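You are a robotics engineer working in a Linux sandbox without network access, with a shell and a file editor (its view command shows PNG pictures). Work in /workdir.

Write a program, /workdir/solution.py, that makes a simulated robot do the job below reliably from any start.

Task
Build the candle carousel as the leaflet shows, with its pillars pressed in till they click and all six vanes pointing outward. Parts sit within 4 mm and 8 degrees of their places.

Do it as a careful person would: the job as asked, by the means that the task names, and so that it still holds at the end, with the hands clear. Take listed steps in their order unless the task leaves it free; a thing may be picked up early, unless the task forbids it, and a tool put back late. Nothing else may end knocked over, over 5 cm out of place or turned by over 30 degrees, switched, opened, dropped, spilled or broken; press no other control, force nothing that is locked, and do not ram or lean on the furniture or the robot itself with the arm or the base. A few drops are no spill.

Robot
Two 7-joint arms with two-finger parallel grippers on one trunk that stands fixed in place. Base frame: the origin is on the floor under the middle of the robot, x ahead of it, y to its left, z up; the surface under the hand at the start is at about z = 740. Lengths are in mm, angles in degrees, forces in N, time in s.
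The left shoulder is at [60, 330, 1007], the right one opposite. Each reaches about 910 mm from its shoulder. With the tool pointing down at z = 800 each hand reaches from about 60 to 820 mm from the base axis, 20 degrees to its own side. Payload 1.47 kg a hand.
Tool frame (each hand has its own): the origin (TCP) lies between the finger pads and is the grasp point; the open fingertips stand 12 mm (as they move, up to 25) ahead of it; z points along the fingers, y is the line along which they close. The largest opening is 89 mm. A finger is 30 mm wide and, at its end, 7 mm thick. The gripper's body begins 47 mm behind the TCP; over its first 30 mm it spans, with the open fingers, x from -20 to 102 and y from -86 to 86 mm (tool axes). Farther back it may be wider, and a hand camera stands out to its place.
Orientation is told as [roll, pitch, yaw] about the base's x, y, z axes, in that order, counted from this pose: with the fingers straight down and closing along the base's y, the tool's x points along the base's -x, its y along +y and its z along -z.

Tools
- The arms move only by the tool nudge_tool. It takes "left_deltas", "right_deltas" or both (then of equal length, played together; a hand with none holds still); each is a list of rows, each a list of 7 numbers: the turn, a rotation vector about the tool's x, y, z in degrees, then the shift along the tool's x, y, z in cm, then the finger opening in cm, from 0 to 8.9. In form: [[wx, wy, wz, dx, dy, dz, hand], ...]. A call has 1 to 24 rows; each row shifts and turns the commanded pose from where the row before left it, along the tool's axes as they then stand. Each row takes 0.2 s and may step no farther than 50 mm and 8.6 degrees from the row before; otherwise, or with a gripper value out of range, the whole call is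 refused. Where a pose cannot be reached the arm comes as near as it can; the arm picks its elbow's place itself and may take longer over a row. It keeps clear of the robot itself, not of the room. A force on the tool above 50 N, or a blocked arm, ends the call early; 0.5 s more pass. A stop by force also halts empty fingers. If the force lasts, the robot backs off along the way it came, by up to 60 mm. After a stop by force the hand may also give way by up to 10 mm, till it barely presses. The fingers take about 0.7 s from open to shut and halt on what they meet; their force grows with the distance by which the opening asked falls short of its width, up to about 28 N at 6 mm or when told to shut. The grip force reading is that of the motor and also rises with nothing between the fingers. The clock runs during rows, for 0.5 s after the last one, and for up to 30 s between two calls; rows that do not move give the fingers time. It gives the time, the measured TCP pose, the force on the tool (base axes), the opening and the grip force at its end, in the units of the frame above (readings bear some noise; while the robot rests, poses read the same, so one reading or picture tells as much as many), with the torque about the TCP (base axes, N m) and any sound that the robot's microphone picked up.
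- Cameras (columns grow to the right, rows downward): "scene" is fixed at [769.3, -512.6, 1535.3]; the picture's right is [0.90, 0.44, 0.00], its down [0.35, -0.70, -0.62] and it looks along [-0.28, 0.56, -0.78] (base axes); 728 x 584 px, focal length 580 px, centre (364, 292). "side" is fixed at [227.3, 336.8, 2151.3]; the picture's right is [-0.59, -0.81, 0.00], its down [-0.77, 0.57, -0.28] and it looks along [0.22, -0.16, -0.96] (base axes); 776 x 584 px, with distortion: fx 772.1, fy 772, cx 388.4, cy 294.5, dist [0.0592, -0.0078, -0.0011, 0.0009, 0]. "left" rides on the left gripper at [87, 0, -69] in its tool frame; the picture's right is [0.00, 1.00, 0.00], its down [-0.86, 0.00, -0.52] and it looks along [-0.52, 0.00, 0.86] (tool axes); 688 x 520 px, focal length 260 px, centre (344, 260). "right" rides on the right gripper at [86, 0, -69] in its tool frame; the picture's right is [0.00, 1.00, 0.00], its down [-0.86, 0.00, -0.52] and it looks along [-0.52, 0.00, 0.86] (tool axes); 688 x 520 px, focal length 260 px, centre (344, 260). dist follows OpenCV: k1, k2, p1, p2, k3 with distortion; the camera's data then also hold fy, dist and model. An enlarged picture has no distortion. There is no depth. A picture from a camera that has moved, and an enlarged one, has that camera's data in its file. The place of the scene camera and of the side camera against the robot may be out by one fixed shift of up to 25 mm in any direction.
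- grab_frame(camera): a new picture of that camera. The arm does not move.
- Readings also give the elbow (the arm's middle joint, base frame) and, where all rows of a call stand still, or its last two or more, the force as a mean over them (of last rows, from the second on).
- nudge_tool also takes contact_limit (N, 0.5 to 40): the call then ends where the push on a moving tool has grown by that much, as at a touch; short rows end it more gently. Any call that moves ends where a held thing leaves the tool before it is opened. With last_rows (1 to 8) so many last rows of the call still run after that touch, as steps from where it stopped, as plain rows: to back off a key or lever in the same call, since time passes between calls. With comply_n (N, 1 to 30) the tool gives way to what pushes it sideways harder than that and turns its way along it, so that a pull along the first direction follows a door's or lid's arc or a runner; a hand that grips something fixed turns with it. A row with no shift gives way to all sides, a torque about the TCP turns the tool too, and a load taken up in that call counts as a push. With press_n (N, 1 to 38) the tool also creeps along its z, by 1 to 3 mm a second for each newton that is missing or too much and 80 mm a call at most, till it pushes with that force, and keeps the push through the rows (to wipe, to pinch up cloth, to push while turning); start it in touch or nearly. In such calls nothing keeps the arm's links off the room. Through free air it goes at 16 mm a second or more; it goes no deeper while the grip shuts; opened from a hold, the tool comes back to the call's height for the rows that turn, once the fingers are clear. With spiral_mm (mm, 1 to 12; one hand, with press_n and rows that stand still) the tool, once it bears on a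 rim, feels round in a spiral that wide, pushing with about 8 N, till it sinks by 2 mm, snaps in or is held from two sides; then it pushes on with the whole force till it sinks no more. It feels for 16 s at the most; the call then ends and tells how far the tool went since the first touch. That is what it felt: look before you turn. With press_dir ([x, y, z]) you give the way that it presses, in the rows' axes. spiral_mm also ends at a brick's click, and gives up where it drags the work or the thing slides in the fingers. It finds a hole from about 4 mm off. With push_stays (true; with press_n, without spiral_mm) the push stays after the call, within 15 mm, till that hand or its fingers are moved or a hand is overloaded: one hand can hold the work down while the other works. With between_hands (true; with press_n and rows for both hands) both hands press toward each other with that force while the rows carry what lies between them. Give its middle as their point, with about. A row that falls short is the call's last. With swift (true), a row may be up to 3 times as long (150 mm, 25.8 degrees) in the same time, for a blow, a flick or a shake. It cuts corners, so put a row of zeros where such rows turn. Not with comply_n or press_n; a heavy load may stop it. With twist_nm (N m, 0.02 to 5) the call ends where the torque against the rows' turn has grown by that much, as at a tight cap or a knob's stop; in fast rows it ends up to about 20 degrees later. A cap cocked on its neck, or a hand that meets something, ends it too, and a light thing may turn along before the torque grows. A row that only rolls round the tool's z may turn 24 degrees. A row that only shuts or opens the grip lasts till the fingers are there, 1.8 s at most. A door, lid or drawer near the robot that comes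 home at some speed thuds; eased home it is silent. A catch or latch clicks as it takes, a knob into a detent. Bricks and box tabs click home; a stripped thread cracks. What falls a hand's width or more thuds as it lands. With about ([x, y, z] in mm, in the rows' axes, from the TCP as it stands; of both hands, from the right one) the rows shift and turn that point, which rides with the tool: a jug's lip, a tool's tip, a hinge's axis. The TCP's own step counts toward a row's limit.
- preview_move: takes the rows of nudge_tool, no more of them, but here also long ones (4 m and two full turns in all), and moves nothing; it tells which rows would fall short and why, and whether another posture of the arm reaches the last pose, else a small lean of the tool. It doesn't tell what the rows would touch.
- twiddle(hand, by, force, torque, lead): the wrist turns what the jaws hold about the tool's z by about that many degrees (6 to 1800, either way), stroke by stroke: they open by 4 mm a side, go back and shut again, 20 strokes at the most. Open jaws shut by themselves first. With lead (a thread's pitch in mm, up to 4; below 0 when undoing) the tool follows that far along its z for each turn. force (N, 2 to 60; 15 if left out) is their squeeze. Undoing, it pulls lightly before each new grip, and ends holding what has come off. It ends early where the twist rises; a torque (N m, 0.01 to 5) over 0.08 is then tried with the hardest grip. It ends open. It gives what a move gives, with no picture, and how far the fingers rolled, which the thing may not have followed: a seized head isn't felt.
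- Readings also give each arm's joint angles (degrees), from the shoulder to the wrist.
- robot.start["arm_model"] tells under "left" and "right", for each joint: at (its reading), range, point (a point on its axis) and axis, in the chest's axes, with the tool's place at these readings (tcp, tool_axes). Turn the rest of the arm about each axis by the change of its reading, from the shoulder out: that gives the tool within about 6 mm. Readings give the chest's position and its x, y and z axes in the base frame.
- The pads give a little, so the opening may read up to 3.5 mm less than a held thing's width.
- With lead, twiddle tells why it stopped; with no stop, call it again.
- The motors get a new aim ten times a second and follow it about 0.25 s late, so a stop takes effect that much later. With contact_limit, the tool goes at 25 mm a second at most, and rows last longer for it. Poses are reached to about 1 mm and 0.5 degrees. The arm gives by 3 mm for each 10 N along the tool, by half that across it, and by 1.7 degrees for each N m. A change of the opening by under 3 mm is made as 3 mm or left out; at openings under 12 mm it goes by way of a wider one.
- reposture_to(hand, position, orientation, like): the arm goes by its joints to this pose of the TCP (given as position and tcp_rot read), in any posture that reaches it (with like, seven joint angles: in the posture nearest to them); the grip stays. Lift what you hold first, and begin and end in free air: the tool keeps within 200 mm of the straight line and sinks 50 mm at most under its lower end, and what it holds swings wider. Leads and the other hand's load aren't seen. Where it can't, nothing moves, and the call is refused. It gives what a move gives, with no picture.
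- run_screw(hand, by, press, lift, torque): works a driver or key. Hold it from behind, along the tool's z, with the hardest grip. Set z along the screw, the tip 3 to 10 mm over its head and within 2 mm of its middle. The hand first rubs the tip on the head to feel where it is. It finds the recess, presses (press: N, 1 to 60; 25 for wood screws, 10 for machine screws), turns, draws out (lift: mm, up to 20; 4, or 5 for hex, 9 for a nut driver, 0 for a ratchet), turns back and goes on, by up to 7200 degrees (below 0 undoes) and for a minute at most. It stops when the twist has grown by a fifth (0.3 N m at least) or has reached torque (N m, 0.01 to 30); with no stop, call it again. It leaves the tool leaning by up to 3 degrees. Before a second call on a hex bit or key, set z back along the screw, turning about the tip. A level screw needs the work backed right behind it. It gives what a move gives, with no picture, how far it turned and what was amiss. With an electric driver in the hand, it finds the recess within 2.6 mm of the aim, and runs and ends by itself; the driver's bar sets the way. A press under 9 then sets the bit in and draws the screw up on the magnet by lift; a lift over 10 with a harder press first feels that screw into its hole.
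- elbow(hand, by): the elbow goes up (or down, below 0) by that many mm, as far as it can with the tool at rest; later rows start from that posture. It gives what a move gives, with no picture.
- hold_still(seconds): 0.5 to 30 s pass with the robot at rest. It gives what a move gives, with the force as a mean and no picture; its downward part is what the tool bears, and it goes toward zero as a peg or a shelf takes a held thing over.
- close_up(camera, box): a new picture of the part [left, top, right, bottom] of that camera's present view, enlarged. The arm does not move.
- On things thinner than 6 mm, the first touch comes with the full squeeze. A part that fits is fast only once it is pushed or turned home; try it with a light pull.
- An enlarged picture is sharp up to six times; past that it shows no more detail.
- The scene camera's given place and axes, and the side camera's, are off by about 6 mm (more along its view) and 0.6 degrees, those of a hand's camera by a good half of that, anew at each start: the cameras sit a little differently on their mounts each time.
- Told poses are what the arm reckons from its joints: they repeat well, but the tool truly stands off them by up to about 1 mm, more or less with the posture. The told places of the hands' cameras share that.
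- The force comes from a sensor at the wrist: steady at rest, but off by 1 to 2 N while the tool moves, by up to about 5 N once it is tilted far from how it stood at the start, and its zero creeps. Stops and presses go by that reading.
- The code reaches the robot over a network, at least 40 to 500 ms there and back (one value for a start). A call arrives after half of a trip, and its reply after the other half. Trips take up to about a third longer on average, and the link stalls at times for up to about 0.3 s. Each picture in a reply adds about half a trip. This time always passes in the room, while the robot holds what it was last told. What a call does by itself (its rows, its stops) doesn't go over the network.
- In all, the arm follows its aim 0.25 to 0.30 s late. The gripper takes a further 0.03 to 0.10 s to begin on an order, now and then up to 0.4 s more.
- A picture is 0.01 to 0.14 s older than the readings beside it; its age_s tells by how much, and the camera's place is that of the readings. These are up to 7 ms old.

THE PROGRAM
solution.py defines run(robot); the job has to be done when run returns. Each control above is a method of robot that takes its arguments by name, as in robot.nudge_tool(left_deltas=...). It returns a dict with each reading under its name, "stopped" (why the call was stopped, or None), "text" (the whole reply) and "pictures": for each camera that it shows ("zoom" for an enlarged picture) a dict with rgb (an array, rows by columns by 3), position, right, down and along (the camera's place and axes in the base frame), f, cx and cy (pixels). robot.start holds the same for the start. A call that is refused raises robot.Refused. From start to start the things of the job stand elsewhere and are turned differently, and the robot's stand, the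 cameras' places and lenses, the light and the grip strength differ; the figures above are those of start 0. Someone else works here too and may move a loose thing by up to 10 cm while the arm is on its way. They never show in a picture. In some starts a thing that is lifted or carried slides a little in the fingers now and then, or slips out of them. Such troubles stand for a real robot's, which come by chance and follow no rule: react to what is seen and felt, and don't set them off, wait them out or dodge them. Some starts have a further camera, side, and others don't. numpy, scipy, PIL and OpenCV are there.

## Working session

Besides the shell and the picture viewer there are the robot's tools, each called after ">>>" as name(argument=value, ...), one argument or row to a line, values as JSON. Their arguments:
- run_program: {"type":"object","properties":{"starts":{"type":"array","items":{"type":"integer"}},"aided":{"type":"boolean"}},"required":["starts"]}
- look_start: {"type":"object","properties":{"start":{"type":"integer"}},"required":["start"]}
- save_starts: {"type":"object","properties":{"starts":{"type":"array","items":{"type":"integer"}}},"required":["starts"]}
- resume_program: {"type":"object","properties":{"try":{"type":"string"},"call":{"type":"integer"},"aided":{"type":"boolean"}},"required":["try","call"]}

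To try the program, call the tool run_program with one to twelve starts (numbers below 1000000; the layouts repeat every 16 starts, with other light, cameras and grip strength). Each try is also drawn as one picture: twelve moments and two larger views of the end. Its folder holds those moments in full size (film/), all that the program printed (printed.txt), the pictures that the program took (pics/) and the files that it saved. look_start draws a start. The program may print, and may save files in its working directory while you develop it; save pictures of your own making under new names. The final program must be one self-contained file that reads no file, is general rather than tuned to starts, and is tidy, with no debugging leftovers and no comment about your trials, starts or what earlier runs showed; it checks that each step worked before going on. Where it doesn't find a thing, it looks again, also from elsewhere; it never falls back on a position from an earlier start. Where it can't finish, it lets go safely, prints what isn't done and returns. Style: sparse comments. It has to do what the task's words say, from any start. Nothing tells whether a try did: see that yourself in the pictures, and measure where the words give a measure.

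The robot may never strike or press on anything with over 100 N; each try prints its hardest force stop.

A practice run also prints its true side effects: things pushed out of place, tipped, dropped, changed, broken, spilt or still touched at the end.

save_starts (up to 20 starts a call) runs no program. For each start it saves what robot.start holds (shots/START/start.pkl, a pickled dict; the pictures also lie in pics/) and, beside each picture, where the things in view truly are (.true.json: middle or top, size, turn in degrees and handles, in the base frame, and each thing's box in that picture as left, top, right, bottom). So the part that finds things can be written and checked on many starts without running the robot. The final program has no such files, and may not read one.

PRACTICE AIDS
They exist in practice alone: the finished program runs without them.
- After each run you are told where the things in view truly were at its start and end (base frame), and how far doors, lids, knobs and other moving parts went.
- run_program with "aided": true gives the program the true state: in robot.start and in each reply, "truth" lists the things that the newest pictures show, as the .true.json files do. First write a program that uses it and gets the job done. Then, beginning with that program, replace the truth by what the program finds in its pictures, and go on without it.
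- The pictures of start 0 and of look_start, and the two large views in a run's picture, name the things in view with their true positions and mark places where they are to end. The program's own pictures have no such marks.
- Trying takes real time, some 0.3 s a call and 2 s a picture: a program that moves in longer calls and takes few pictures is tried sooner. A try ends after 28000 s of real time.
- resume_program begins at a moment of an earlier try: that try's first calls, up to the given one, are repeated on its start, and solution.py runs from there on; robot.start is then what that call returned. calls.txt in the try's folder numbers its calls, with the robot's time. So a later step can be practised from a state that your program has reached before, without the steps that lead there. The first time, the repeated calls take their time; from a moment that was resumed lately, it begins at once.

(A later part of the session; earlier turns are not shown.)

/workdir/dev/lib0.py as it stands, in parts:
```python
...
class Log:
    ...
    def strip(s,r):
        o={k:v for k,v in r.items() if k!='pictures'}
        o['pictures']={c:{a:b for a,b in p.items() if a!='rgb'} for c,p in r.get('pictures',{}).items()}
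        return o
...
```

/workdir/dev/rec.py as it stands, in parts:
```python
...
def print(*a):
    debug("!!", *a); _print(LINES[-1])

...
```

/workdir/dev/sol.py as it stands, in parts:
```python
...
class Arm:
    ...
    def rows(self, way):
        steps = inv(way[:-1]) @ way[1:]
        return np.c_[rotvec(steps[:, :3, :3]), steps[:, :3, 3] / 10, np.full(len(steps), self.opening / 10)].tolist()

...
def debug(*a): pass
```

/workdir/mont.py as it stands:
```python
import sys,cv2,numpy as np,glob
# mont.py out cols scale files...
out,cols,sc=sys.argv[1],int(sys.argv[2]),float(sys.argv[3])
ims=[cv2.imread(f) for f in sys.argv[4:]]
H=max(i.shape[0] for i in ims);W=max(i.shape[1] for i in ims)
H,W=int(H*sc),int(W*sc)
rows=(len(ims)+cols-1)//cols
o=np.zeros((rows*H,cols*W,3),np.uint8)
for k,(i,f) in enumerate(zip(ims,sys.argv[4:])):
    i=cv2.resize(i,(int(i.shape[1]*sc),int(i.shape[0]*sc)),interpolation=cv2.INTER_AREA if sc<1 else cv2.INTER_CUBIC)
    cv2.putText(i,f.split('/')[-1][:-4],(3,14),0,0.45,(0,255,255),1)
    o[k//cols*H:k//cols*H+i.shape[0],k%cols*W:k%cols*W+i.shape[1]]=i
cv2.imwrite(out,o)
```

```bash
cd /workdir && cat src/50_arm.py; ls runs/034_start68/pics | tail -70 | head -50
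```

```text
# ---------------------------------------------------------------- moving an arm

class Arm:
    def __init__(self, robot, side, world):
        self.robot, self.side, self.world = robot, side, world
        self.kin = Kinematics(robot.start["arm_model"][side], robot.start["chest position"], robot.start["chest axes"])
        self.lens, self.tint = np.eye(4), None
        self.other, self.held, self.grasp, self.hold, self.clicks = None, None, None, None, 0
        self.read(robot.start)
        self.opening = min(self.width, WIDE_OPEN)
        self.troubles, self.rng = [], np.random.default_rng(0)

    @property
    def home(self):
        left = [min(self.world.low[0] + 300, 620), self.world.high[1] - 170, 1110, 0, -12, 100]
        return tool_pose(left if self.side == "left" else [360, -600, 1110, 0, -8, -100])

    def read(self, reply):
        self.tool = pose(Rotation.from_euler("xyz", reply[self.side + "_tcp_rot"], degrees=True).as_matrix() @ DOWN,
                         reply[self.side + "_position"])
        self.width, self.joints = reply[self.side + "_grip_width"], np.array(reply[self.side + "_joint angles"])
        self.force = np.array(reply[self.side + "_force"])
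        self.clicks += any(word in str(reply.get("heard")) for word in ("snap", "click"))
        if self.held:
            self.held.pose = self.tool @ self.hold
        return reply

    def rows(self, way):
        steps = inv(way[:-1]) @ way[1:]
        return np.c_[rotvec(steps[:, :3, :3]), steps[:, :3, 3] / 10, np.full(len(steps), self.opening / 10)].tolist()

    def nudge(self, rows, **options):
        for i in range(0, len(rows), 24):
            reply = self.read(self.robot.nudge_tool(**{self.side + "_deltas": rows[i:i + 24]}, **options))
            self.check_grip(reply)
            if reply["stopped"] or any("out of reach" in key for key in reply):
                break
        return reply

    def check_grip(self, reply):
        if self.held and self.opening == 0 and ("left the tool" in (reply["stopped"] or "") or self.width < 0.4 * self.grasp.width):
            lost, self.held.hand, self.held = self.held, None, None
            raise Missing(lost, "the %s slipped out of the fingers" % lost.shape.name)

    def settle(self):
        self.check_grip(self.read(self.robot.hold_still(seconds=0.5)))

    def fingers(self, *openings):
        self.opening = float(openings[-1])
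        return self.nudge([[0.0] * 6 + [float(opening) / 10] for opening in openings])

    def glide(self, *goals, step=30.0, **options):
        """Straight lines from where the tool is, with a step for each; the reply says whether a touch ended them."""
        points = np.array([coordinates(tool) for tool in (self.tool, *goals)])
        points[:, 5] = np.unwrap(points[:, 5], period=360)
        return self.nudge(self.rows(through(points, step)), **options)

    def balls(self, tools):
        """The centres of a row of balls from the fingers to the shoulder."""
        _, _, elbow, wrist = self.kin.best(tools)
        return np.stack([backed(tools, d)[:, :3, 3] for d in (5, 110, 215, 275)] + [wrist + (elbow - wrist) * s for s in (0, 0.3, 0.6, 1)]
                        + [elbow + (self.kin.shoulder - elbow) * s for s in (0.33, 0.67, 1)], 1)

    def link_gaps(self, tools, things, other, hands_meet=False):
        """The least gap of the forearm from the things, and of the arm from the other, whose tool is at `other`."""
        mine, theirs = self.balls(tools), self.other.balls(other[None])[0]
        radii = np.array([-200 if hands_meet else 40] + [75] * 10)
        gap = (self.world.distance(mine[:, 2:7], things, 130) - (48, 52, 65, 65, 65)).min(1)
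        return np.minimum(gap, (norm(mine[:, :, None] - theirs, axis=-1) - radii - radii[:, None]).min((1, 2)))

    def margins(self, way, opening=None):
        world, things = self.world, [t for t in self.world.things if t is not self.held]
        gap = np.minimum(world.gaps(way, opening or self.opening or self.width, things), self.link_gaps(way, things, self.other.tool))
        if self.held:
            gap = np.minimum(gap, world.distance(apply(way @ self.hold, self.held.shape.sparse), things).min(1))
        return gap

    def way_out(self, tool):
        """The best straight shift from a tight place to one with room all round."""
        if self.margins(tool[None])[0] > 18:
            return np.zeros(3)
        slanted = unit(polar(np.repeat((0.25, 0.6, 1.5), 8), np.arange(24) * 45.0, 1))
        shifts = np.r_[[Z, -tool[:3, 2]], slanted][:, None] * np.array([4, 9, 15, 22, 30, 39, 49, 60, 72, 85, 100, 116, 134])[:, None]
        tools = shifted(tool, shifts.reshape(-1, 3))
        gaps = np.where(np.isfinite(self.kin.best(tools)[0]), self.margins(tools), -20).reshape(shifts.shape[:2])
        cost = np.cumsum(0.3 + 20 * np.exp(-gaps / 2), 1) + np.maximum(21 - gaps, 0) * 1.5 + 1 - unit(shifts)[..., 2]
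        return shifts.reshape(-1, 3)[cost.argmin()]

    def plain_vias(self, a, b):
        for lift, s, t, upright_turn in grid((-1, 0, 30, 65, 105, 150, 200), (0, 0.3), (0, 0.3), (0, 1)):
            via = np.array([a + (b - a) * s, b + (a - b) * t])
            if lift >= 0:
                via[:, 2] = max(a[2], b[2]) + lift
            if upright_turn:
                via[:, 3:] = (*a[3:5] * 0.3, a[5]), (*b[3:5] * 0.3, b[5])
            if lift >= 0 or s == t == 0:
                yield via, 0.5 * lift - s - t + upright_turn * (2 + norm(a[3:5]) + norm(b[3:5]))

    def random_vias(self, a, b):
        """Ways round things, with the tool leaning away from the shoulder to reach farther."""
        for _ in range(250):
            via = a + (b - a) * (self.rng.random((2, 1)) * 0.5 + [[0], [0.5]])
            detour = self.rng.normal(size=(2, 6)) * (70, 70, 35, 8, 8, 25) * self.rng.random() + self.rng.uniform(0, 170) * np.eye(6)[2]
            detour[:, 3:5] += np.cross(unit(via[:, :3] - self.kin.shoulder), Z)[:, :2] * self.rng.uniform(0, 25)
            yield via + detour, 0.2 * np.abs(detour).sum()

    def ways(self, goal, vias):
        """The ways that the arm can follow, as lists of coordinates, the short, low and easy ones first."""
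        start, options, costs = coordinates(self.tool), [], []
        a, into = start + np.r_[self.way_out(self.tool), 0, 0, 0], np.r_[self.way_out(goal), 0, 0, 0]
        for extra in (0, 360, -360):
            b = coordinates(goal) + into
            b[5] = a[5] + wrapped(b[5] - a[5]) + extra
            for via, cost in vias(a, b) if abs(b[5] - a[5]) < 380 else ():
                options.append([start, a, *via, b, b - into])
                costs.append(abs(b[5] - a[5]) + cost)
        n = 30 + int(apart(self.tool, goal)[0] / 25)
        q, stray = self.kin.track(np.array([resampled(through(points, 14), n) for points in options]), self.joints)
        points = self.kin.forward(q[:, -1])[1]
        room, bend = np.minimum(q - self.kin.low, self.kin.high - q).min(-1), q[..., 3]
        stretch = np.minimum(np.minimum(bend[:, 0], bend[:, -1]), 58) - bend.min(1)
        costs += 4 * np.maximum(0, self.kin.swivel(points[:, 3], points[:, 5]) - 25) + 6 * np.maximum(0, 20 - room[:, -1])
        costs += 3 * np.maximum(0, np.abs(q[:, -1, 4]) - 80) + 12 * np.maximum(stretch, 0)
        return [options[i] for i in np.argsort(costs) if stray[i] < 20 and room[i].min() > min(3, room[i, 0] - 1)]

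    def free(self, points, margin):
        """Whether the way keeps the margin, which it may give up near its two ends."""
        way = through(points, 15.0)
        if self.margins(way[1::4] if len(way) > 8 else way).min() < min(margin, self.margins(way[[0, -1]]).min()) - 1.5:
            return False
        gap = self.margins(way)
        gone = np.r_[0, np.cumsum(np.add(*apart(way[:-1], way[1:])))]
        from_ends = np.minimum(gap[0] + 0.1 * gone, gap[-1] + 0.1 * (gone[-1] - gone))
        return np.all(gap >= np.minimum(margin, from_ends - 1.5))

    def route(self, goal):
        fast = 36.0 if self.held else 46.0
        for vias in (self.plain_vias, self.random_vias):
            options, refused = self.ways(goal, vias)[:160], []
            for margin in (20, 10):
                for i, points in enumerate(options):
                    if len(refused) < 4 and i not in refused and self.free(points[1:-1], margin):
                        way = through(points, (12, fast, fast, fast, 10))
                        preview = self.robot.preview_move(**{self.side + "_deltas": self.rows(thinned(way, 25))})
                        if not any("fall short" in key for key in preview):
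                            return way
                        refused.append(i)
        return None

    def raise_elbow(self):
        points = self.kin.forward(self.joints)[1]
        strain, _, elbow, _ = self.kin.best(self.tool[None])
        if np.isfinite(strain[0]) and self.kin.swivel(points[3], points[5]) > 14 and elbow[0, 2] > points[3, 2] + 3:
            self.check_grip(self.read(self.robot.elbow(hand=self.side, by=float(elbow[0, 2] - points[3, 2] + 3))))

    def follow(self, way):
        """Plays the way, with a pause to raise the elbow wherever it would swing out to the wall."""
        rows = self.rows(way)
        while rows:
            elbows = self.kin.forward(self.kin.track(way[None, -len(rows):], self.joints)[0][0])[1][:, 3]
            close = self.world.from_wall(elbows) < 140
            n = max(2, close.argmax()) if close.any() else 24
            reply, rows = self.nudge(rows[:n]), rows[n:]
            if reply["stopped"]:
                raise Setback("the %s hand was stopped: %s" % (self.side, reply["stopped"]))
            if any("out of reach" in key for key in reply):
                return
            if close.any():
                self.raise_elbow()

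    def unwind(self, yaw):
        """Goes by the joints to the natural posture, high over this hand's side of the table."""
        place = np.array([max(self.world.low[0] + 70, 430), 170 * np.sign(self.home[1, 3]), 1060])
        here = coordinates(self.tool)
        for lean, extra in grid((0, 1), (0, 60, -60)):
            way = self.route(tool_pose(np.r_[place, here[3:5] * lean, here[5] + extra]))
            if way is not None:
                self.follow(way)
                break
        for extra in (0, 45, -45, 90, -90, 180) if self.tool[2, 3] > 1000 else ():
            goal = tool_pose(np.r_[place, 0, 0, yaw + extra])
            if self.kin.best(goal[None])[0][0] < 1.5:
                try:
                    return self.check_grip(self.read(self.robot.reposture_to(
                        hand=self.side, position=place.tolist(), like=self.kin.natural(goal).tolist(),
                        orientation=Rotation.from_matrix(goal[:3, :3] @ DOWN).as_euler("xyz", degrees=True).tolist())))
                except self.robot.Refused:
                    continue

    def travel(self, goal):
        unwound = False
        for _ in range(4):
            self.raise_elbow()
            twisted = abs(self.joints[4]) > 110 and self.joints[5] < 0 and not self.held and not unwound
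            way = None if twisted else self.route(goal)
            if way is not None:
                self.follow(way)
                if max(apart(self.tool, goal)) < 4:
                    return
                debug("short", self.side, self.joints.round(), coordinates(self.tool).round(), coordinates(goal).round())
            elif not unwound:
                debug("unwind", self.side, self.joints.round(), coordinates(self.tool).round(), coordinates(goal).round())
                self.unwind(coordinates(goal)[5])
                unwound = True
            else:
                break
        self.troubles.append(goal)
        raise Setback("no free way for the %s hand" % self.side)

    def park(self):
        if max(apart(self.tool, self.home)) > 12:
            self.travel(self.home)
562_zoom.json
562_zoom.png
572_zoom.json
572_zoom.png
579_zoom.json
579_zoom.png
586_zoom.json
586_zoom.png
592_zoom.json
592_zoom.png
603_zoom.json
603_zoom.png
609_zoom.json
609_zoom.png
617_zoom.json
617_zoom.png
620_zoom.json
620_zoom.png
628_zoom.json
628_zoom.png
634_zoom.json
634_zoom.png
642_zoom.json
642_zoom.png
647_zoom.json
647_zoom.png
658_zoom.json
658_zoom.png
662_zoom.json
662_zoom.png
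670_zoom.json
670_zoom.png
674_zoom.json
674_zoom.png
681_zoom.json
681_zoom.png
686_zoom.json
686_zoom.png
694_zoom.json
694_zoom.png
697_zoom.json
697_zoom.png
711_zoom.json
711_zoom.png
717_zoom.json
717_zoom.png
721_zoom.json
721_zoom.png
725_zoom.json
725_zoom.png
```

```bash
cd /workdir && cat runs/034_start68/pics/697_zoom.json; cat runs/034_start68/printed.txt | tail -20; sed -n 1,60p src/60_picture.py | head -90; grep -n "def snap" -A22 src/*.py | sed -n 1,60p
```

```text
{"position": [584.6, 43.9, 992.8], "right": [0.7399, 0.6688, 0.0719], "down": [0.281, -0.4044, 0.8704], "along": [0.6112, -0.6237, -0.4872], "f": 499.1, "cx": 328.6, "cy": 321.5, "age_s": 0.026}Setback: the toadstool has to be grasped in another way
Setback: a vane is not in its place
The carousel is built.


# ---------------------------------------------------------------- pictures

class Picture:
    def __init__(self, shot, arm):
        self.arm, self.tool = arm, arm.tool
        self.rgb, self.f, self.centre = np.asarray(shot["rgb"]), shot["f"], np.array([shot["cx"], shot["cy"]]) - 0.5
        self.told = pose(spin(rotvec(np.array([shot["right"], shot["down"], shot["along"]]).T)), shot["position"])
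        self.size = np.array(self.rgb.shape[1::-1])
        self.gripper = [Piece(apply(hand.tool, grid(*box) * (1, side, 1))) for hand in (arm, arm.other) if apart(hand.tool, arm.tool)[0] < 250
                        for box in gripper_boxes(hand.width + 0.5)[:9] for side in (1, -1)]

    @property
    def fingers(self):
        return self.cover(piece.vertices for piece in self.gripper)

    @property
    def camera(self):
        return self.told @ self.arm.lens

    def project(self, points, camera=None):
        camera = self.camera if camera is None else camera
        local = (points - camera[:3, 3]) @ camera[:3, :3]
        return local[..., :2] * (self.f / np.maximum(local[..., 2:], 1.0)) + self.centre

    def ground(self, height):
        """For each pixel, where its ray meets the level plane."""
        rays = np.insert((grid(*map(np.arange, self.size)) - self.centre) / self.f, 2, 1, axis=1) @ self.camera[:3, :3].T
        points = self.camera[:2, 3] + rays[:, :2] * (height - self.camera[2, 3]) / np.minimum(rays[:, 2:], -1e-6)
        return np.swapaxes(points.reshape(*self.size, 2), 0, 1)

    @lru_cache(20)
    def blurred(self, level):
        return cv2.GaussianBlur(self.rgb.astype(np.float32), (0, 0), 0.8 * 2 ** level)

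    def tones(self, level=0):
        """The logarithms of red over green, of blue over green and of green."""
        r, g, b = np.moveaxis(np.log(self.blurred(level) + 4), 2, 0)
        return np.stack([r - g, b - g, g], 2)

    @lru_cache(10)
    def colour_maps(self):
        """How much each pixel looks like each of the colours, judged against the table's."""
        r, b, light = np.moveaxis(self.tones() - np.float32(self.arm.tint), 2, 0)
        hue, lit = np.degrees(np.arctan2(-b, r)), ramp(light, -1.3, -1.0)
        rgb = self.blurred(0)
        glaring = ramp(rgb[..., 0], 248, 253) * ramp(rgb[..., 1] - rgb[..., 2], 15, 30)
        wood = np.maximum(ramp(r, 0.07, 0.13) * ramp(r, 0.6, 0.5) * ramp(hue, 6, 12) * lit, glaring)
        red = ramp(r, 0.42, 0.6) * ramp(hue, 14, 8)
        green = ramp(-r - b, 0.08, 0.17) * ramp(r, 0, -0.05)
        brown = ramp(r, 0.22, 0.28) * ramp(r, 0.58, 0.48) * ramp(hue, 20, 14) * ramp(light, 0.02, -0.13)
        white = ramp(r + 0.05 * glaring, 0.06, 0.11) * ramp(r, 0.5, 0.36) * ramp(hue, 20, 12) * lit
        paper = ramp(r + b, 0.05, 0.1) * (1 - wood) * ramp(light, -0.15, 0.05)
        table = ramp(np.hypot(r, b), 0.085, 0.05) * lit * (1 - glaring)
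        return np.float16([red, green, brown, wood, wood, white, paper, table, np.ones_like(r)])

    def likeness(self, colours, uv):
        uv = np.rint(uv).clip(0, self.size - 1).astype(int)
        return np.float32(self.colour_maps()[colours, uv[..., 1], uv[..., 0]])
src/60_picture.py:123:    def snap(self, points, border=10.0):
src/60_picture.py-124-        """An enlarged picture that takes in the points and a border round them."""
src/60_picture.py-125-        arm, size = self.arm, self.wide.size
src/60_picture.py-126-        arm.settle()
src/60_picture.py-127-        around = (np.reshape(points, (-1, 1, 3)) + border * np.r_[np.eye(3), -np.eye(3)]).reshape(-1, 3)
src/60_picture.py-128-        seen = self.wide.project(around, arm.tool @ self.mount @ arm.lens).clip(0, size)
src/60_picture.py-129-        half = size / 2 * np.clip((np.ptp(seen, axis=0) / size).max(), 1 / 6, 1)
src/60_picture.py-130-        centre = np.clip((seen.min(0) + seen.max(0)) / 2, half, size - half)
src/60_picture.py-131-        box = np.r_[centre - half, centre + half].round().astype(int).tolist()
src/60_picture.py-132-        return Picture(arm.robot.close_up(camera=arm.side, box=box)["pictures"]["zoom"], arm)
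src/60_picture.py-133-
src/60_picture.py-134-    def viewpoints(self, point, distance, before, varied, slants):
src/60_picture.py-135-        """The best few free tool poses with the point in view, from another side than in the pictures before."""
src/60_picture.py-136-        arm, r = self.arm, self.ATTITUDES
src/60_picture.py-137-        sight = r @ self.AIM
src/60_picture.py-138-        tools, slant = pose(r, point - distance * sight - r @ self.mount[:3, 3]), between(sight, -Z)
src/60_picture.py-139-        cost = arm.kin.best(tools)[0] + ((slant - slant.clip(*slants)) / 10) ** 2 + apart(tools, arm.tool)[1] / 60
src/60_picture.py-140-        for picture in before:
src/60_picture.py-141-            cost += 8 * np.exp(-(between(sight, point - picture.told[:3, 3]) / 24) ** 2)
src/60_picture.py-142-            if varied:
src/60_picture.py-143-                cost += 6 * np.exp(-(apart(tools, picture.tool)[1] / 65) ** 2) + 5 * np.exp(-(between(r[:, :, 2], picture.tool[:3, 2]) / 28) ** 2)
src/60_picture.py-144-        shares = np.linspace(0.1, 0.85, 16)
src/60_picture.py-145-        line = point - sight[:, None] * (distance * (1 - shares))[:, None]
--
src/88_eyes.py:10:    def snap(self, arm, *things, border=10.0):
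src/88_eyes.py-11-        return self.cameras[arm].snap(np.concatenate([apply(t.pose, t.shape.sparse) for t in things]), border)
src/88_eyes.py-12-
src/88_eyes.py-13-    def views(self, point, distance, radius, count, arm=None, varied=False):
src/88_eyes.py-14-        """Pictures of a place from several sides, by default with the hand on that side."""
src/88_eyes.py-15-        pictures = []
src/88_eyes.py-16-        for hand in [arm] if arm else sorted(self.arms, key=lambda a: norm(a.kin.shoulder - point)):
src/88_eyes.py-17-            if hand.held or hand.other.held:
src/88_eyes.py-18-                continue
src/88_eyes.py-19-            hand.other.park()
src/88_eyes.py-20-            for i in range(count):
src/88_eyes.py-21-                try:
src/88_eyes.py-22-                    self.cameras[hand].go_to_view(point, distance + 90 * varied * (i % 2), pictures, varied)
src/88_eyes.py-23-                except Setback:
src/88_eyes.py-24-                    continue
src/88_eyes.py-25-                pictures.append(self.cameras[hand].snap(point + polar(radius, np.arange(0, 360, 30.0))))
src/88_eyes.py-26-            if len(pictures) >= min(2, count):
src/88_eyes.py-27-                break
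src/88_eyes.py-28-        return pictures
src/88_eyes.py-29-
src/88_eyes.py-30-    def overview(self, shift):
src/88_eyes.py-31-        world, pictures = self.world, []
src/88_eyes.py-32-        for arm, side in zip(self.arms, (1, -1)):
```

```bash
cd /workdir && cat > dev/probe2.py <<'EOF'
import numpy as np
from scipy.spatial.transform import Rotation
DOWN = np.diag([-1.0, 1, -1])
def run(robot):
    s = robot.start
    side = "left" if s["left_position"][2] < s["right_position"][2] else "right"
    def show(tag, r):
        print(tag, side, r[side + "_position"], r[side + "_tcp_rot"], r[side + "_force"], r[side + "_wrist_torque"], r[side + "_grip_width"], (r.get("stopped") or "")[:40])
    show("start", s)
    R = Rotation.from_euler("xyz", s[side + "_tcp_rot"], degrees=True).as_matrix() @ DOWN
    def pics(r):
        robot.close_up(camera=side, box=[194, 110, 494, 337])
        p = robot.grab_frame(camera="scene")["pictures"]["scene"]
        d = np.array(r[side + "_position"]) - np.array(p["position"]) - (0, 0, 30)
        u = p["cx"] + p["f"] * (d @ p["right"]) / (d @ p["along"]); v = p["cy"] + p["f"] * (d @ p["down"]) / (d @ p["along"])
        robot.close_up(camera="scene", box=[int(u - 90), int(v - 72), int(u + 90), int(v + 72)])
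    r = robot.hold_still(seconds=0.5); show("still", r)
    pics(r)
    row = [0, 0, 0] + list(R.T @ np.array([0, 0, -0.07])) + [0]
    r = robot.nudge_tool(**{side + "_deltas": [row] * 18}, contact_limit=9.0); show("on", r)
    r = robot.hold_still(seconds=0.5); show("still", r)
    pics(r)
EOF
cp dev/probe2.py solution.py
```

```text
(no output)
```

>>> resume_program(
  try="034_start68",
  call=650,
)

```text
start 68: the program ran to its end; ended at 1467 s after 9 calls; force stops 0; side effects: pyramid vane1 is still touched; pyramid vane2 is still touched; pyramid vane5 does not stay where it was left; pyramid vane0 does not stay where it was left; pyramid vane1 does not stay where it was left; picture: runs/044_start68/film.png
truly, at the start (base frame, mm): carousel base middle [639.0, -51.0, 758.0], turned -94.0 degrees; green turntable middle [717.0, 153.0, 823.0], turned -98.0 degrees; red toadstool middle [553.0, 418.0, 750.0], turned 2.0 degrees; red toadstool middle [541.0, 302.0, 772.0], turned -98.0 degrees; red toadstool middle [533.0, 245.0, 772.0], turned -98.0 degrees; carousel top plate middle [717.0, 299.0, 777.0], turned -98.0 degrees; red fan hub middle [609.0, 146.0, 774.0], turned 3.0 degrees; fan vane middle [519.0, -207.0, 755.0], turned -29.0 degrees; fan vane middle [605.0, -460.0, 755.0], turned 48.0 degrees; fan vane middle [598.0, -256.0, 763.0], turned -96.0 degrees; fan vane middle [587.0, -370.0, 763.0], turned -96.0 degrees; fan vane middle [668.0, -262.0, 763.0], turned -96.0 degrees; fan vane middle [657.0, -377.0, 763.0], turned -96.0 degrees; thin red candle middle [608.0, 352.0, 779.0], turned -98.0 degrees; thin red candle middle [600.0, 294.0, 779.0], turned -98.0 degrees; thin red candle middle [522.0, 194.0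, 779.0], turned -98.0 degrees
truly, at the end (base frame, mm): carousel base middle [639.0, -51.0, 758.0], turned -94.0 degrees; green turntable middle [638.0, -50.0, 826.0], turned -105.0 degrees; red toadstool middle [631.0, -24.0, 787.0], turned -100.0 degrees; red toadstool middle [665.0, -58.0, 788.0], turned -3.0 degrees; red toadstool middle [619.0, -71.0, 788.0], turned -165.0 degrees; carousel top plate middle [638.0, -50.0, 876.0], turned -94.0 degrees; red fan hub middle [639.0, -47.0, 913.0], turned 117.0 degrees; fan vane middle [667.0, -105.0, 919.0], turned -64.0 degrees; fan vane middle [703.0, -52.0, 908.0], turned -5.0 degrees; fan vane middle [682.0, -6.0, 920.0], turned 42.0 degrees; fan vane middle [575.0, -43.0, 916.0], turned 177.0 degrees; fan vane middle [610.0, 10.0, 905.0], turned 117.0 degrees; fan vane middle [603.0, -100.0, 923.0], turned -124.0 degrees; thin red candle middle [551.0, -45.0, 797.0], turned 68.0 degrees; thin red candle middle [645.0, 36.0, 797.0], turned 55.0 degrees; thin red candle middle [727.0, -57.0, 797.0], turned -156.0 degrees
start right [659.8, -36.7, 955.9] [4.5, -29.1, -49.3] [-0.2, -0.6, 1.1] [0.12, -0.06, 0.07] 12.1 stopped in row 16 (right hand): the forc
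still right [659.8, -36.7, 956.0] [4.5, -29.1, -49.3] [-0.1, -0.5, 1.3] [0.11, -0.03, 0.05] 12.1 
on right [662.5, -36.3, 949.4] [5.1, -29.2, -49.6] [1.1, -0.3, 6.5] [0.15, -0.11, 0.05] 12.1 
still right [661.8, -36.0, 948.3] [5.0, -29.1, -49.5] [0.4, -0.3, 5.8] [0.19, -0.08, 0.07] 12.1
```

```bash
cd /workdir && cp keep/final_034.py solution.py; ls runs/044_start68/pics | tail; python3 mont.py v/a.png 2 1 $(ls runs/044_start68/pics/*zoom.png | tail -4)
```

```text
709_scene.json
709_scene.png
710_zoom.json
710_zoom.png
713_zoom.json
713_zoom.png
714_scene.json
714_scene.png
715_zoom.json
715_zoom.png
```

View /workdir/v/a.png

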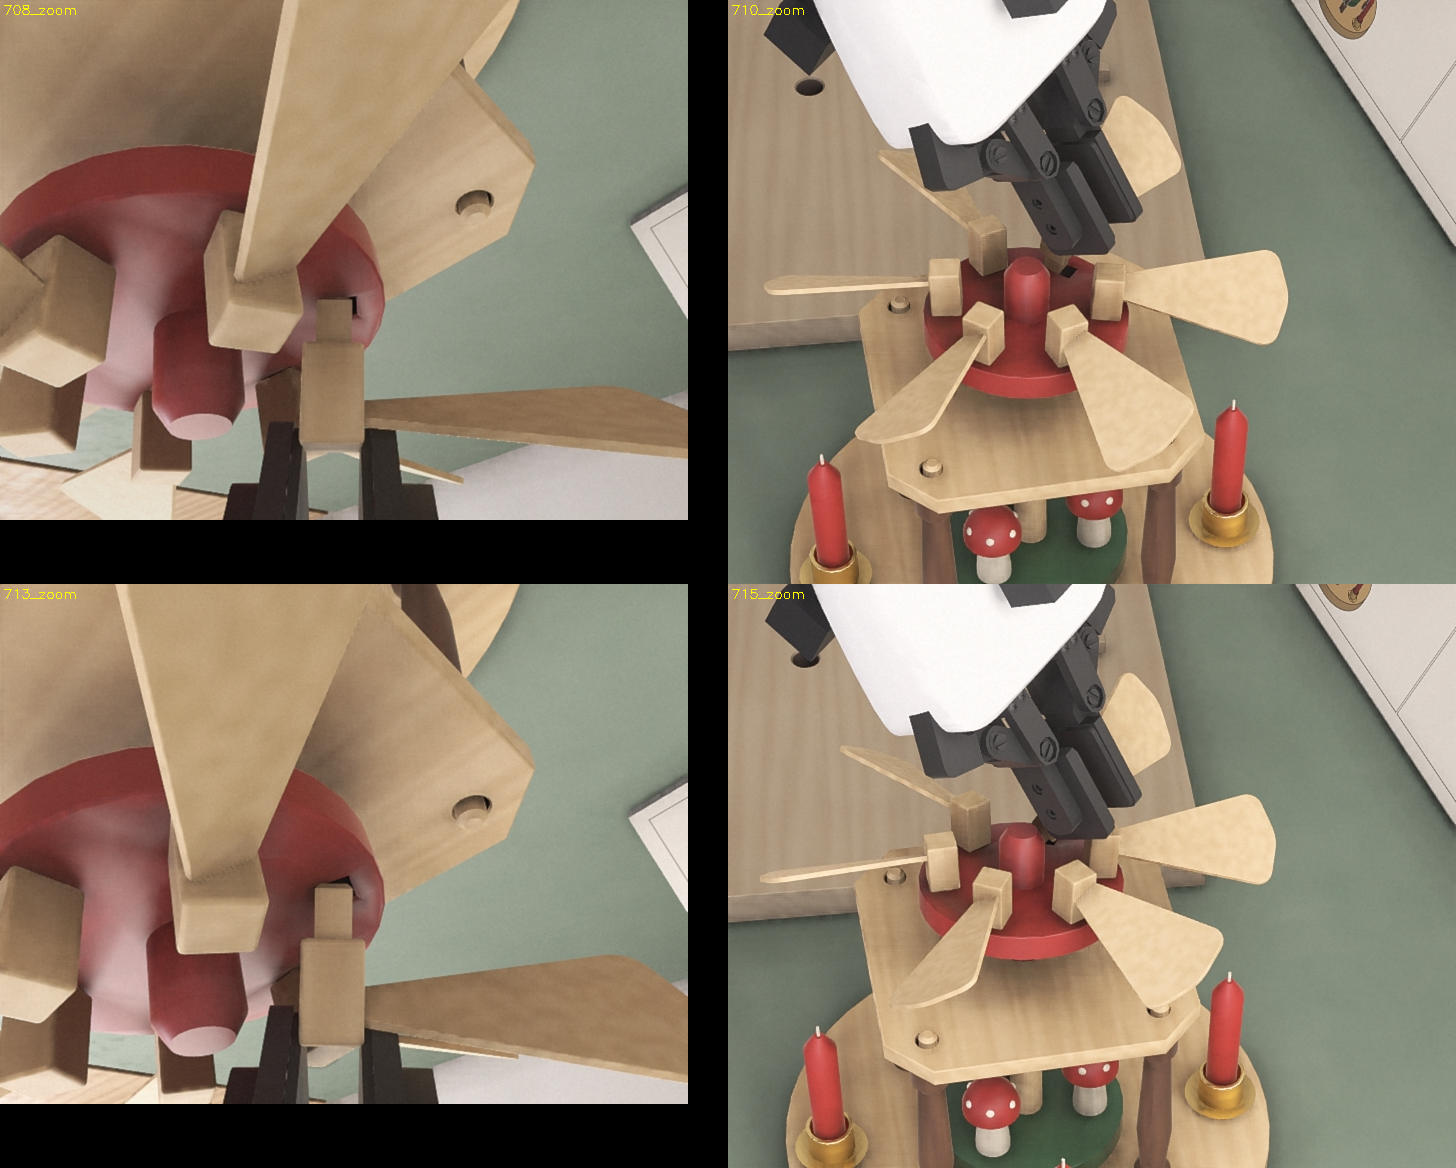

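```bash
cd /workdir; python3 - <<'EOF'
import glob,re,collections
cnt=collections.Counter(); rows=collections.defaultdict(list)
for f in sorted(glob.glob('runs/0*/debug.txt')):
    shape=None; prev=None
    for l in open(f):
        m=re.search(r'PLAN (\S+( plate)?)',l)
        if m: shape=m.group(1); cnt[shape]+=1
        w=l.split()
        if ' on ' in l[:20]:
            rows[shape].append((f.split('/')[1],prev.strip()[:70],l.strip()[:60]))
        prev=l
print(cnt)
for s,r in rows.items():
    print(s,len(r))
for r in rows['vane'][-45:]: print(r)
EOF
```

```text
Counter({'vane': 290, 'pillar': 238, 'candle': 216, 'toadstool': 191, 'turntable': 64, 'top plate': 59, 'hub': 56})
pillar 67
toadstool 46
turntable 8
candle 105
hub 3
vane 86
top plate 10
('020_start26', '1158.5 c588 p97 down 0 True 1.55 [ 0.2  1.  -0.2] [0. 0. 0.] [ 0.8 -1.', '1161.3 c589 p97 on -1.04 [-0.1  0.8  4.5]')
('020_start27', '1156.5 c581 p92 down 0 True 7.66 [-0.1 -0.1  0.9] [0. 0. 0.] [ 0.3 -0.', '1160.0 c582 p92 on 6.79 [-0.6  0.   2.8]')
('020_start27', '1231.7 c614 p96 down 0 True 0.27 [0.  0.4 0.4] [0. 0. 0.] [ -0.4  -0.8', '1234.0 c615 p96 on -1.49 [-1.4  2.2  6.4]')
('020_start27', '1391.3 c691 p108 down 0 True -0.02 [-0.2 -0.2  0.5] [0. 0. 0.] [ -0.2 ', '1393.6 c692 p108 on -0.78 [-0.4 -1.   4.8]')
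('020_start27', '1436.7 c714 p112 down 0 True -0.12 [0.4 0.1 0.9] [0. 0. 0.] [ -0.2   0', '1438.8 c715 p112 on -2.15 [0.6 1.8 4.9]')
('020_start28', '1259.9 c561 p86 down 1 True 0.35 [-0.7  0.7  1.4] [-0.5 -1.   0. ] [  ', '1262.5 c562 p86 on -0.70 [-1.8  0.8  6.7]')
('020_start28', '1325.5 c588 p90 down 0 True 1.64 [-0.4  0.1  0.9] [0. 0. 0.] [ 1.5 -0.', '1328.5 c589 p90 on -0.23 [ 0.4 -0.1  5.6]')
('020_start28', '1446.1 c643 p98 down 0 True 0.36 [ 0.  -0.1  0.9] [0. 0. 0.] [  0.2  -', '1448.7 c644 p98 on -1.28 [-1.5 -0.6  5.2]')
('020_start28', '1506.7 c669 p102 down 0 True 1.40 [0.  0.1 0.9] [0. 0. 0.] [ 0.7 -0.6 ', '1509.7 c670 p102 on -0.71 [-0.1 -0.5  5.6]')
('020_start29', '1143.0 c511 p85 down 0 True 0.04 [0.5 0.7 0.8] [0. 0. 0.] [ -0.7  -0.1', '1145.6 c512 p85 on -1.36 [0.3 0.1 4.7]')
('020_start29', '1204.1 c535 p89 down 0 True 0.05 [-0.3  0.6  0.2] [0. 0. 0.] [  0.3   ', '1206.7 c536 p89 on -1.03 [-0.1  0.7  5. ]')
('020_start29', '1351.3 c594 p97 down 0 True -0.04 [-0.4 -1.   1.3] [0. 0. 0.] [ -0.5  ', '1353.9 c595 p97 on -0.97 [-1.4 -1.1  6.8]')
('020_start30', '861.9 c480 p81 down 0 True 0.37 [ 0.  -1.2  2.4] [0. 0. 0.] [  0.2  -0', '864.1 c481 p81 on -1.44 [-3.1 -0.2  9.3]')
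('020_start30', '994.2 c553 p93 down 0 True 6.80 [ 0.2 -1.4  1.9] [0. 0. 0.] [-0.3  0.2', '998.2 c554 p93 on -1.45 [ 0.  -2.4  4.8]')
('021_start33', '1367.5 c646 p103 down 0 True 0.68 [0.4 0.8 0.4] [0. 0. 0.] [  0.7  -0.', '1370.2 c647 p103 on -0.68 [ 0.3 -0.1  5.2]')
('021_start38', '1418.8 c709 p111 down 0 True 1.90 [ 0.6 -0.2  0.5] [0. 0. 0.] [ 0.8 -0', '1421.7 c710 p111 on -0.59 [ 0.5 -0.9  5.7]')
('021_start38', '1589.6 c788 p122 down 0 True 6.18 [ 0.6 -1.9 -1.5] [0. 0. 0.] [ 0.1 -0', '1593.7 c789 p122 on -1.25 [-1.9 -1.7  3. ]')
('021_start38', '1667.0 c822 p126 down 0 True 0.85 [1.3 0.9 1.2] [0. 0. 0.] [ 0.6 -0.  ', '1669.7 c823 p126 on -0.58 [1.1 1.  7.4]')
('021_start42', '1265.8 c668 p107 down 0 True 5.52 [-1.3  0.2  0.5] [0. 0. 0.] [ 0.2 -0', '1269.8 c669 p107 on -2.40 [-3.5 -0.7  6. ]')
('021_start42', '1369.7 c721 p115 down 0 True 2.06 [ 0.7  0.7 -0.4] [0. 0. 0.] [ 0.4  1', '1372.7 c722 p115 on -0.37 [0.8 0.7 4.4]')
('021_start45', '1328.3 c681 p109 down 0 True 5.35 [-0.2 -0.8  1.6] [0. 0. 0.] [ 0.6 -0', '1331.9 c682 p109 on 2.07 [-3.1 -1.3  9.2]')
('022_start31', '1230.3 c578 p96 down 0 True 7.12 [ 0.1 -1.5 -0.9] [0. 0. 0.] [ 0.6  0.', '1234.8 c579 p96 on -1.26 [-1.7  0.6  3.6]')
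('022_start32', '1246.3 c624 p97 down 0 True 5.12 [0. 0. 0.] [0. 0. 0.] [-0.4  0.4 -5.6', '1250.1 c625 p97 on -1.07 [-1.4  0.2  2.9]')
('022_start32', '1291.4 c647 p101 down 0 True 1.43 [-0.2 -0.1  1.1] [0. 0. 0.] [ 0.5  0', '1294.3 c648 p101 on -0.33 [-0.1  1.3  7.3]')
('022_start34', '1091.0 c494 p81 down 0 True 7.32 [-0.2 -0.6  0.8] [0. 0. 0.] [-0.   0.', '1095.6 c495 p81 on -1.60 [-1.9 -1.3  5.5]')
('022_start34', '1236.1 c554 p89 down 0 True 4.02 [ 0.   0.2 -0.6] [0. 0. 0.] [-0.3 -0.', '1239.7 c555 p89 on -3.10 [0.5 0.2 3.3]')
('022_start34', '1342.3 c601 p97 down 0 True 0.65 [ 0.3  0.7 -0.1] [0. 0. 0.] [ 1.7 -0.', '1345.2 c602 p97 on -1.09 [0.6 0.5 5.8]')
('022_start37', '985.3 c602 p85 down 0 True 0.30 [-0.3 -0.5  1.5] [0. 0. 0.] [  0.1   1', '987.4 c603 p85 on -1.13 [-0.6 -1.9  5.9]')
('022_start37', '1061.2 c647 p93 down 0 True 1.60 [-0.2 -0.5  1.3] [0. 0. 0.] [-0.8 -0.', '1063.8 c648 p93 on 0.36 [-2.4 -1.   6.9]')
('022_start37', '1175.5 c711 p101 down 0 True 0.26 [-0.2 -0.6  1. ] [0. 0. 0.] [  0.8  ', '1177.7 c712 p101 on -1.57 [ 0.1 -0.3  4.7]')
('022_start39', '1013.5 c512 p87 down 0 True 5.46 [-0.4 -0.2  1.2] [0. 0. 0.] [-0.7 -0.', '1017.3 c513 p87 on -0.86 [-3.   1.   9.4]')
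('022_start39', '1061.3 c535 p91 down 0 True 6.15 [-0.1 -0.3  0.6] [0. 0. 0.] [ 0.2 -0.', '1065.3 c536 p91 on -1.81 [ 0.1 -0.4  4.8]')
('023_start41', '1149.9 c554 p87 down 0 True 1.05 [1.5 0.3 0.7] [0. 0. 0.] [-0.1 -1.2 -', '1152.5 c555 p87 on -0.86 [0.5 1.4 6.8]')
('023_start43', '929.2 c481 p83 down 0 True 0.67 [0.8 0.  1.6] [0. 0. 0.] [  0.4   0.1 ', '931.7 c482 p83 on -1.03 [ 0.6 -0.2  5.5]')
('023_start43', '1031.6 c533 p91 down 0 True 3.23 [ 0.2  1.1 -1. ] [0. 0. 0.] [ 0.4  0.', '1034.9 c534 p91 on -3.65 [1.  3.3 0.7]')
('023_start43', '1156.8 c592 p99 down 0 True 0.87 [0.4 0.1 1.1] [0. 0. 0.] [-0.2  0.8 -', '1159.4 c593 p99 on -1.11 [-0.7  1.4  6.7]')
('023_start44', '1259.6 c611 p95 down 0 True 1.57 [2.2 0.  2.3] [0. 0. 0.] [ 1.2 -0.3 -', '1262.4 c612 p95 on 0.18 [ 2.5 -0.1  6.5]')
('023_start44', '1461.6 c709 p111 down 0 True 0.75 [1.  0.5 1.2] [0. 0. 0.] [ 0.7  0.2 ', '1464.2 c710 p111 on -1.14 [1.4 0.5 6.5]')
('023_start46', '964.5 c512 p87 down 0 True 0.97 [-1.   0.9  0.7] [0. 0. 0.] [ 0.  -0.5', '966.9 c513 p87 on -0.11 [-1.2  1.   5.1]')
('023_start46', '1017.7 c539 p91 down 0 True 4.96 [ 0.8  0.8 -0.1] [0. 0. 0.] [-0.3  0.', '1021.4 c540 p91 on -1.55 [1.1 0.7 3.5]')
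('023_start46', '1155.3 c614 p103 down 0 True 5.90 [1.  0.4 0.2] [0. 0. 0.] [ 0.3  0.4 ', '1159.1 c615 p103 on -1.71 [-1.7  2.6  6.7]')
('023_start49', '1088.5 c564 p92 down 0 True 1.07 [0.4 0.2 0.4] [0. 0. 0.] [-0.6  0.5 -', '1090.9 c565 p92 on -0.76 [0.4 0.3 4.9]')
('023_start49', '1261.2 c651 p104 down 0 True 5.26 [-0.6  0.  -0.1] [0. 0. 0.] [-0.4  0', '1264.8 c652 p104 on -1.87 [-2.1  1.5  5.5]')
('029_start52', '1889.6 c142 p22 down 0 True 6.63 [1.7 1.  1.6] [0. 0. 0.] [-0.3  1.7 -', '1894.0 c143 p22 on 4.87 [1.9 1.4 3.3]')
('029_start52', '1900.7 c147 p22 down 1 True 5.98 [1.8 1.1 1.6] [-0.5  0.   0. ] [-0.6 ', '1904.6 c148 p22 on 3.70 [2.7 2.  9.4]')
```

```bash
cd /workdir && cat src/70_fit.py | sed -n 95,213p; cat dev/norec.py; cat dev/t34.py
```

```text
    wide = np.r_[np.broadcast_to(shift, 3), np.broadcast_to(tilt, 3)] * 3
    for i in range(tries):
        if best[0] < good:
            for thing, start in zip(things, starts):
                thing.pose = start
            guess = rng.normal(size=6) * 0.8 * (i > 0)
            quality = fit(things, pictures, world, wide[:3], wide[3:], 4.0, frame, guess) - 0.1
            if quality > best[0]:
                best = quality, [thing.pose for thing in things]
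    for thing, at in zip(things, best[1]):
        thing.pose = at
    return best[0]


def turn_over(thing, pictures, world):
    """Turns a thing over if that suits the pictures better, as a vane or a rod looks much the same both ways up."""
    start, qualities = thing.pose, []
    for at in (start, start @ thing.shape.turned_over):
        thing.pose = at
        qualities.append(max(fit([thing], pictures, world, 1.5, 2.0) for _ in range(3)))
    better = qualities[1] > qualities[0] + 0.03
    if not better:
        thing.pose = start
    return better


def register(picture, anchors, world):
    """Corrects the place from which a picture was taken by things whose poses are known."""
    poses = [thing.pose for thing in anchors]
    if fit(anchors, [picture], world, 0.8, 0.3, 3.0, picture.camera) > 0.4:
        picture.told = poses[0] @ inv(anchors[0].pose) @ picture.told
    for thing, at in zip(anchors, poses):
        thing.pose = at


def align_holes(thing, pictures, world, shift=0.0):
    """Turns a thing about its own axis, and shifts it in its plane, till its holes lie on black spots."""
    shape, steps = thing.shape, np.arange(-shift, shift + 0.1, 1.5)
    holes = np.array([at for at in shape.holes if all(norm((at - t.seat[:3, 3])[:2]) > 2 for t in world.things if t.parent is thing)])
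    if not len(holes):
        return
    half = 180 / shape.order if len(holes) == len(shape.holes) else 180
    moves = grid(steps, steps, [0], np.arange(-half, half, 1.0))
    poses, dark = thing.pose @ upright(moves[:, :3], moves[:, 3]), 0
    for picture in pictures:
        grey, blur = np.log(picture.blurred(0).max(2) + 4), 1.2 * picture.f / norm(thing.middle - picture.camera[:3, 3])
        before = hulls(t for t in world.things if t.middle[2] > thing.middle[2] + 10 and t.parent is not thing)
        face = np.median(sample(grey, picture.project(apply(poses[::7], holes))))
        spots = ramp(face - grey, 0.35, 0.9) * (1 - (picture.cover(before) | picture.fingers))
        uv = picture.project(apply(poses, holes)).reshape(len(steps) ** 2, -1, 2)
        dark = dark + sample(cv2.GaussianBlur(np.float32(spots), (0, 0), blur), uv).reshape(len(poses), -1).sum(1)
    if dark.max() > 0.4:
        thing.pose = poses[np.argmax(dark * (1 - 0.2 * np.abs(moves[:, 3]) / 180))]


def align_rotor(rotor, pictures, world):
    """Turns a rotor till its holes and its load cover the parts of its face that are black or of the load's colours."""
    disc, family, angles = rotor.shape.pieces[0], world.family(rotor), np.arange(-180, 180, 2.0)
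    marks = [apply(rotor.pose, at + polar(4.3, np.arange(0, 360, 45.0))) for at in rotor.shape.holes] + hulls(family[1:])
    before = [t for t in world.things if t not in family and t.middle[2] > apply(rotor.pose, disc.high)[2] and t.shape is not TURNTABLE]
    turns, scores = rotor.pose @ upright(np.zeros(3), angles) @ inv(rotor.pose), np.zeros(len(angles))
    for picture in pictures:
        hidden = picture.cover(hulls(before) + hulls([rotor])[1:]) | picture.fingers
        face = picture.cover([apply(rotor.pose, disc.vertices[disc.vertices[:, 2] > 6])]) > hidden
        if face.any():
            maps, grey = np.float32(picture.colour_maps()[:, face]), np.log(picture.blurred(0).max(2)[face] + 4)
            load = maps[[piece.colour for thing in family[1:] for piece in thing.shape.pieces]].max(0, initial=0)
            signs = np.maximum(load - maps[disc.colour], 2 * ramp(np.median(grey) - grey, 0.35, 0.9) - 1)
            scores += [signs @ picture.cover([apply(t, points) for points in marks])[face] for t in turns]
    doubt = (0.35 * np.ptp(scores) + 20) * np.minimum(np.abs(angles) / 30, 1)
    rotor.pose = turns[np.argmax(scores - doubt)] @ rotor.pose


def fit_rotor(rotor, pictures, world):
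    """Fits a rotor, which its load may have tipped to any side as far as its bearing allows."""
    height, play = (12, 2.5) if rotor.shape is HUB else (-5, 1.0)
    start, found = rotor.pose, []
    for lean in [np.zeros(3), *polar(2.5 / play, VANE_ANGLES)]:
        if not any(quality > 0.6 for quality, _ in found):
            rotor.pose = start
            quality = fit([rotor], pictures, world, (0.6, 0.6, 0.4), (play, play, 2), 2.5, start @ pose(p=height * Z), np.r_[0, 0, 0, lean])
            found.append((quality - 0.04 * bool(found), rotor.pose))
    quality, rotor.pose = max(found, key=lambda entry: entry[0])
    debug("rotor", rotor.shape.name, quality, (inv(start) @ rotor.pose)[:3, 3], rotvec((inv(start) @ rotor.pose)[:3, :3]), len(found))


def calibrate(base, pictures):
    """Finds how the hand cameras truly sit, and with them the base's place, from views of the base."""
    arms = list({picture.arm: None for picture in pictures})
    for reach in (3.0, 1.0):
        found = []
        for picture in pictures:
            copy, others = Thing(BASE, base.pose), World()
            align_holes(copy, [picture], others, 18 * (reach > 1))
            if fit([copy], [picture], others, (reach, reach, 6), (0.7, 0.7, 2), reach) > 0.45:
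                if found:
                    quarters = np.round(angle_about(Z, first, copy.pose[:3, 0]) / 90)
                    copy.pose = copy.pose @ upright(np.zeros(3), -90 * quarters)
                else:
                    first = copy.pose[:3, 0]
                found.append(Matches(copy, picture, *outline(copy, picture, []), 0.4))

        def lens(x, arm):
            own = x[4 + 6 * arms.index(arm):][:6]
            return pose(spin(own[3:]), own[:3])

        def errors(x):
            rows = [(x[2:3] - TABLE_Z - BASE_TOP) / 2, x[4:] / np.tile([4, 4, 4, 0.4, 0.4, 0.4], len(arms))]
            for m in found:
                uv = m.picture.project(apply(upright(x[:3], x[3]), m.local), m.picture.told @ lens(x, m.picture.arm))
                rows.append(np.sum((uv - m.uv) * m.across, 1) * m.pixel * np.sqrt(m.weight) * (np.abs(m.local[:, 2] + 1) < 1.5) * 2)
            return np.concatenate(rows)

        if any(sum(m.picture.arm is arm for m in found) < 3 for arm in arms):
            raise Setback("too few good views of the base")
        x = least_squares(errors, np.r_[base.pose[:3, 3], heading(first), np.zeros(6 * len(arms))], loss="soft_l1").x
        base.pose = upright(x[:3], x[3])
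        for arm in arms:
            arm.lens = lens(x, arm)
"""Pictures of a run without recorder: b=Bare('024_start52'); b.pic(756,'right')"""
from rv import *
import json
class Bare:
    def __init__(s,name):
        s.d='/workdir/runs/'+name; st=pickle.load(open('/workdir/shots/%d/start.pkl'%(int(name.split('start')[1])%16),'rb'))
        class Rb: Refused=KeyError; start=st
        s.job=Job(Rb); s.w=s.job.world; s.arms={a.side:a for a in s.job.arms}
        s.files={int(f.split('/')[-1].split('_')[0]):f for f in glob.glob(s.d+'/pics/*.png') if not f.split('/')[-1].startswith('000')}
        s.mount={}
        for k,a in s.arms.items():
            c=st['pictures'][k]; s.mount[k]=inv(a.tool)@pose(np.array([c['right'],c['down'],c['along']]).T,c['position'])
    def pic(s,i,side,width=WIDE_OPEN):
        f=s.files[i]; c=json.load(open(f[:-3]+'json')); a=s.arms[side]
        a.tool=pose(spin(rotvec(np.array([c['right'],c['down'],c['along']]).T)),c['position'])@inv(s.mount[side]); a.width=width; a.other.tool=a.other.home
        return Picture(dict(c,rgb=cv2.imread(f)[...,::-1].copy()),a)
    def survey(s):
        ids=sorted(s.files); w=s.w; wide=[s.pic(ids[0],'left'),s.pic(ids[1],'right')]
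        for p in wide: p.arm.tint=table_tones(p)
        w.low,w.high=Plan(wide,w.table).bounds(); plan=Plan(wide,w.table+BOARD_TOP)
        for sh in (BASE,BOARD,BOARD): w.things.append(plan.place(sh,w))
        close=[s.pic(i,'left') for i in ids[2:7]]+[s.pic(i,'right') for i in ids[10:15]]
        calibrate(w.all(BASE)[0],close)
        ev=[s.pic(i,'left') for i in ids[7:10]]+[s.pic(i,'right') for i in ids[15:18]]+wide
        for t in w.all(BOARD): fit([t],ev,w,(10,10,.1),(.01,.01,4),10)
from norec import *
b=Bare('033_start55'); b.survey(); w=b.w; base=w.all(BASE)[0]; e=b.job.eyes; e.base=base; e.height=base.pose[2,3]
print(base.pose[:3,3],heading(base.pose[:3,0]))
for st in STEPS[:-1]:
    for seat in st.seats:
        t=Thing(st.shape,np.eye(4)); t.parent=w.all(st.parent)[0]; t.seat=seat; w.things.append(t)
w.arrange(base); hub=w.all(HUB)[0]
def share(rotor,picture):
    disc,family=rotor.shape.pieces[0],w.family(rotor)
    before = [t for t in w.things if t not in family and t.middle[2] > apply(rotor.pose, disc.high)[2] and t.shape is not TURNTABLE]
    hidden = picture.cover(hulls(before) + hulls([rotor])[1:]) | picture.fingers
    whole=picture.cover([apply(rotor.pose, disc.vertices[disc.vertices[:, 2] > 6])]); face=whole>hidden
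    return face.sum()/whole.sum(), face.sum()/(picture.f/norm(rotor.middle-picture.camera[:3,3]))**2
e.follow_carousel([b.pic(553,'left',22.5)]); h0=hub.seat; b0=base.pose; print('hub',heading(hub.pose[:3,0]))
ims=[]
for i in (591,594,599,602,607,610,631,634):
    hub.seat=h0; base.pose=b0; p=b.pic(i,'left',2.0); ok=e.follow_carousel([p]); print(i,ok,wrapped(heading(hub.seat[:3,0])-heading(h0[:3,0])),share(hub,p))
    ims.append(cv2.resize(draw(p,[hub,w.all(PLATE)[0]],w,1,None),None,fx=.55,fy=.55))
cv2.imwrite('/workdir/v/a.png',vcat([hcat(ims[i:i+4]) for i in range(0,len(ims),4)]))
```

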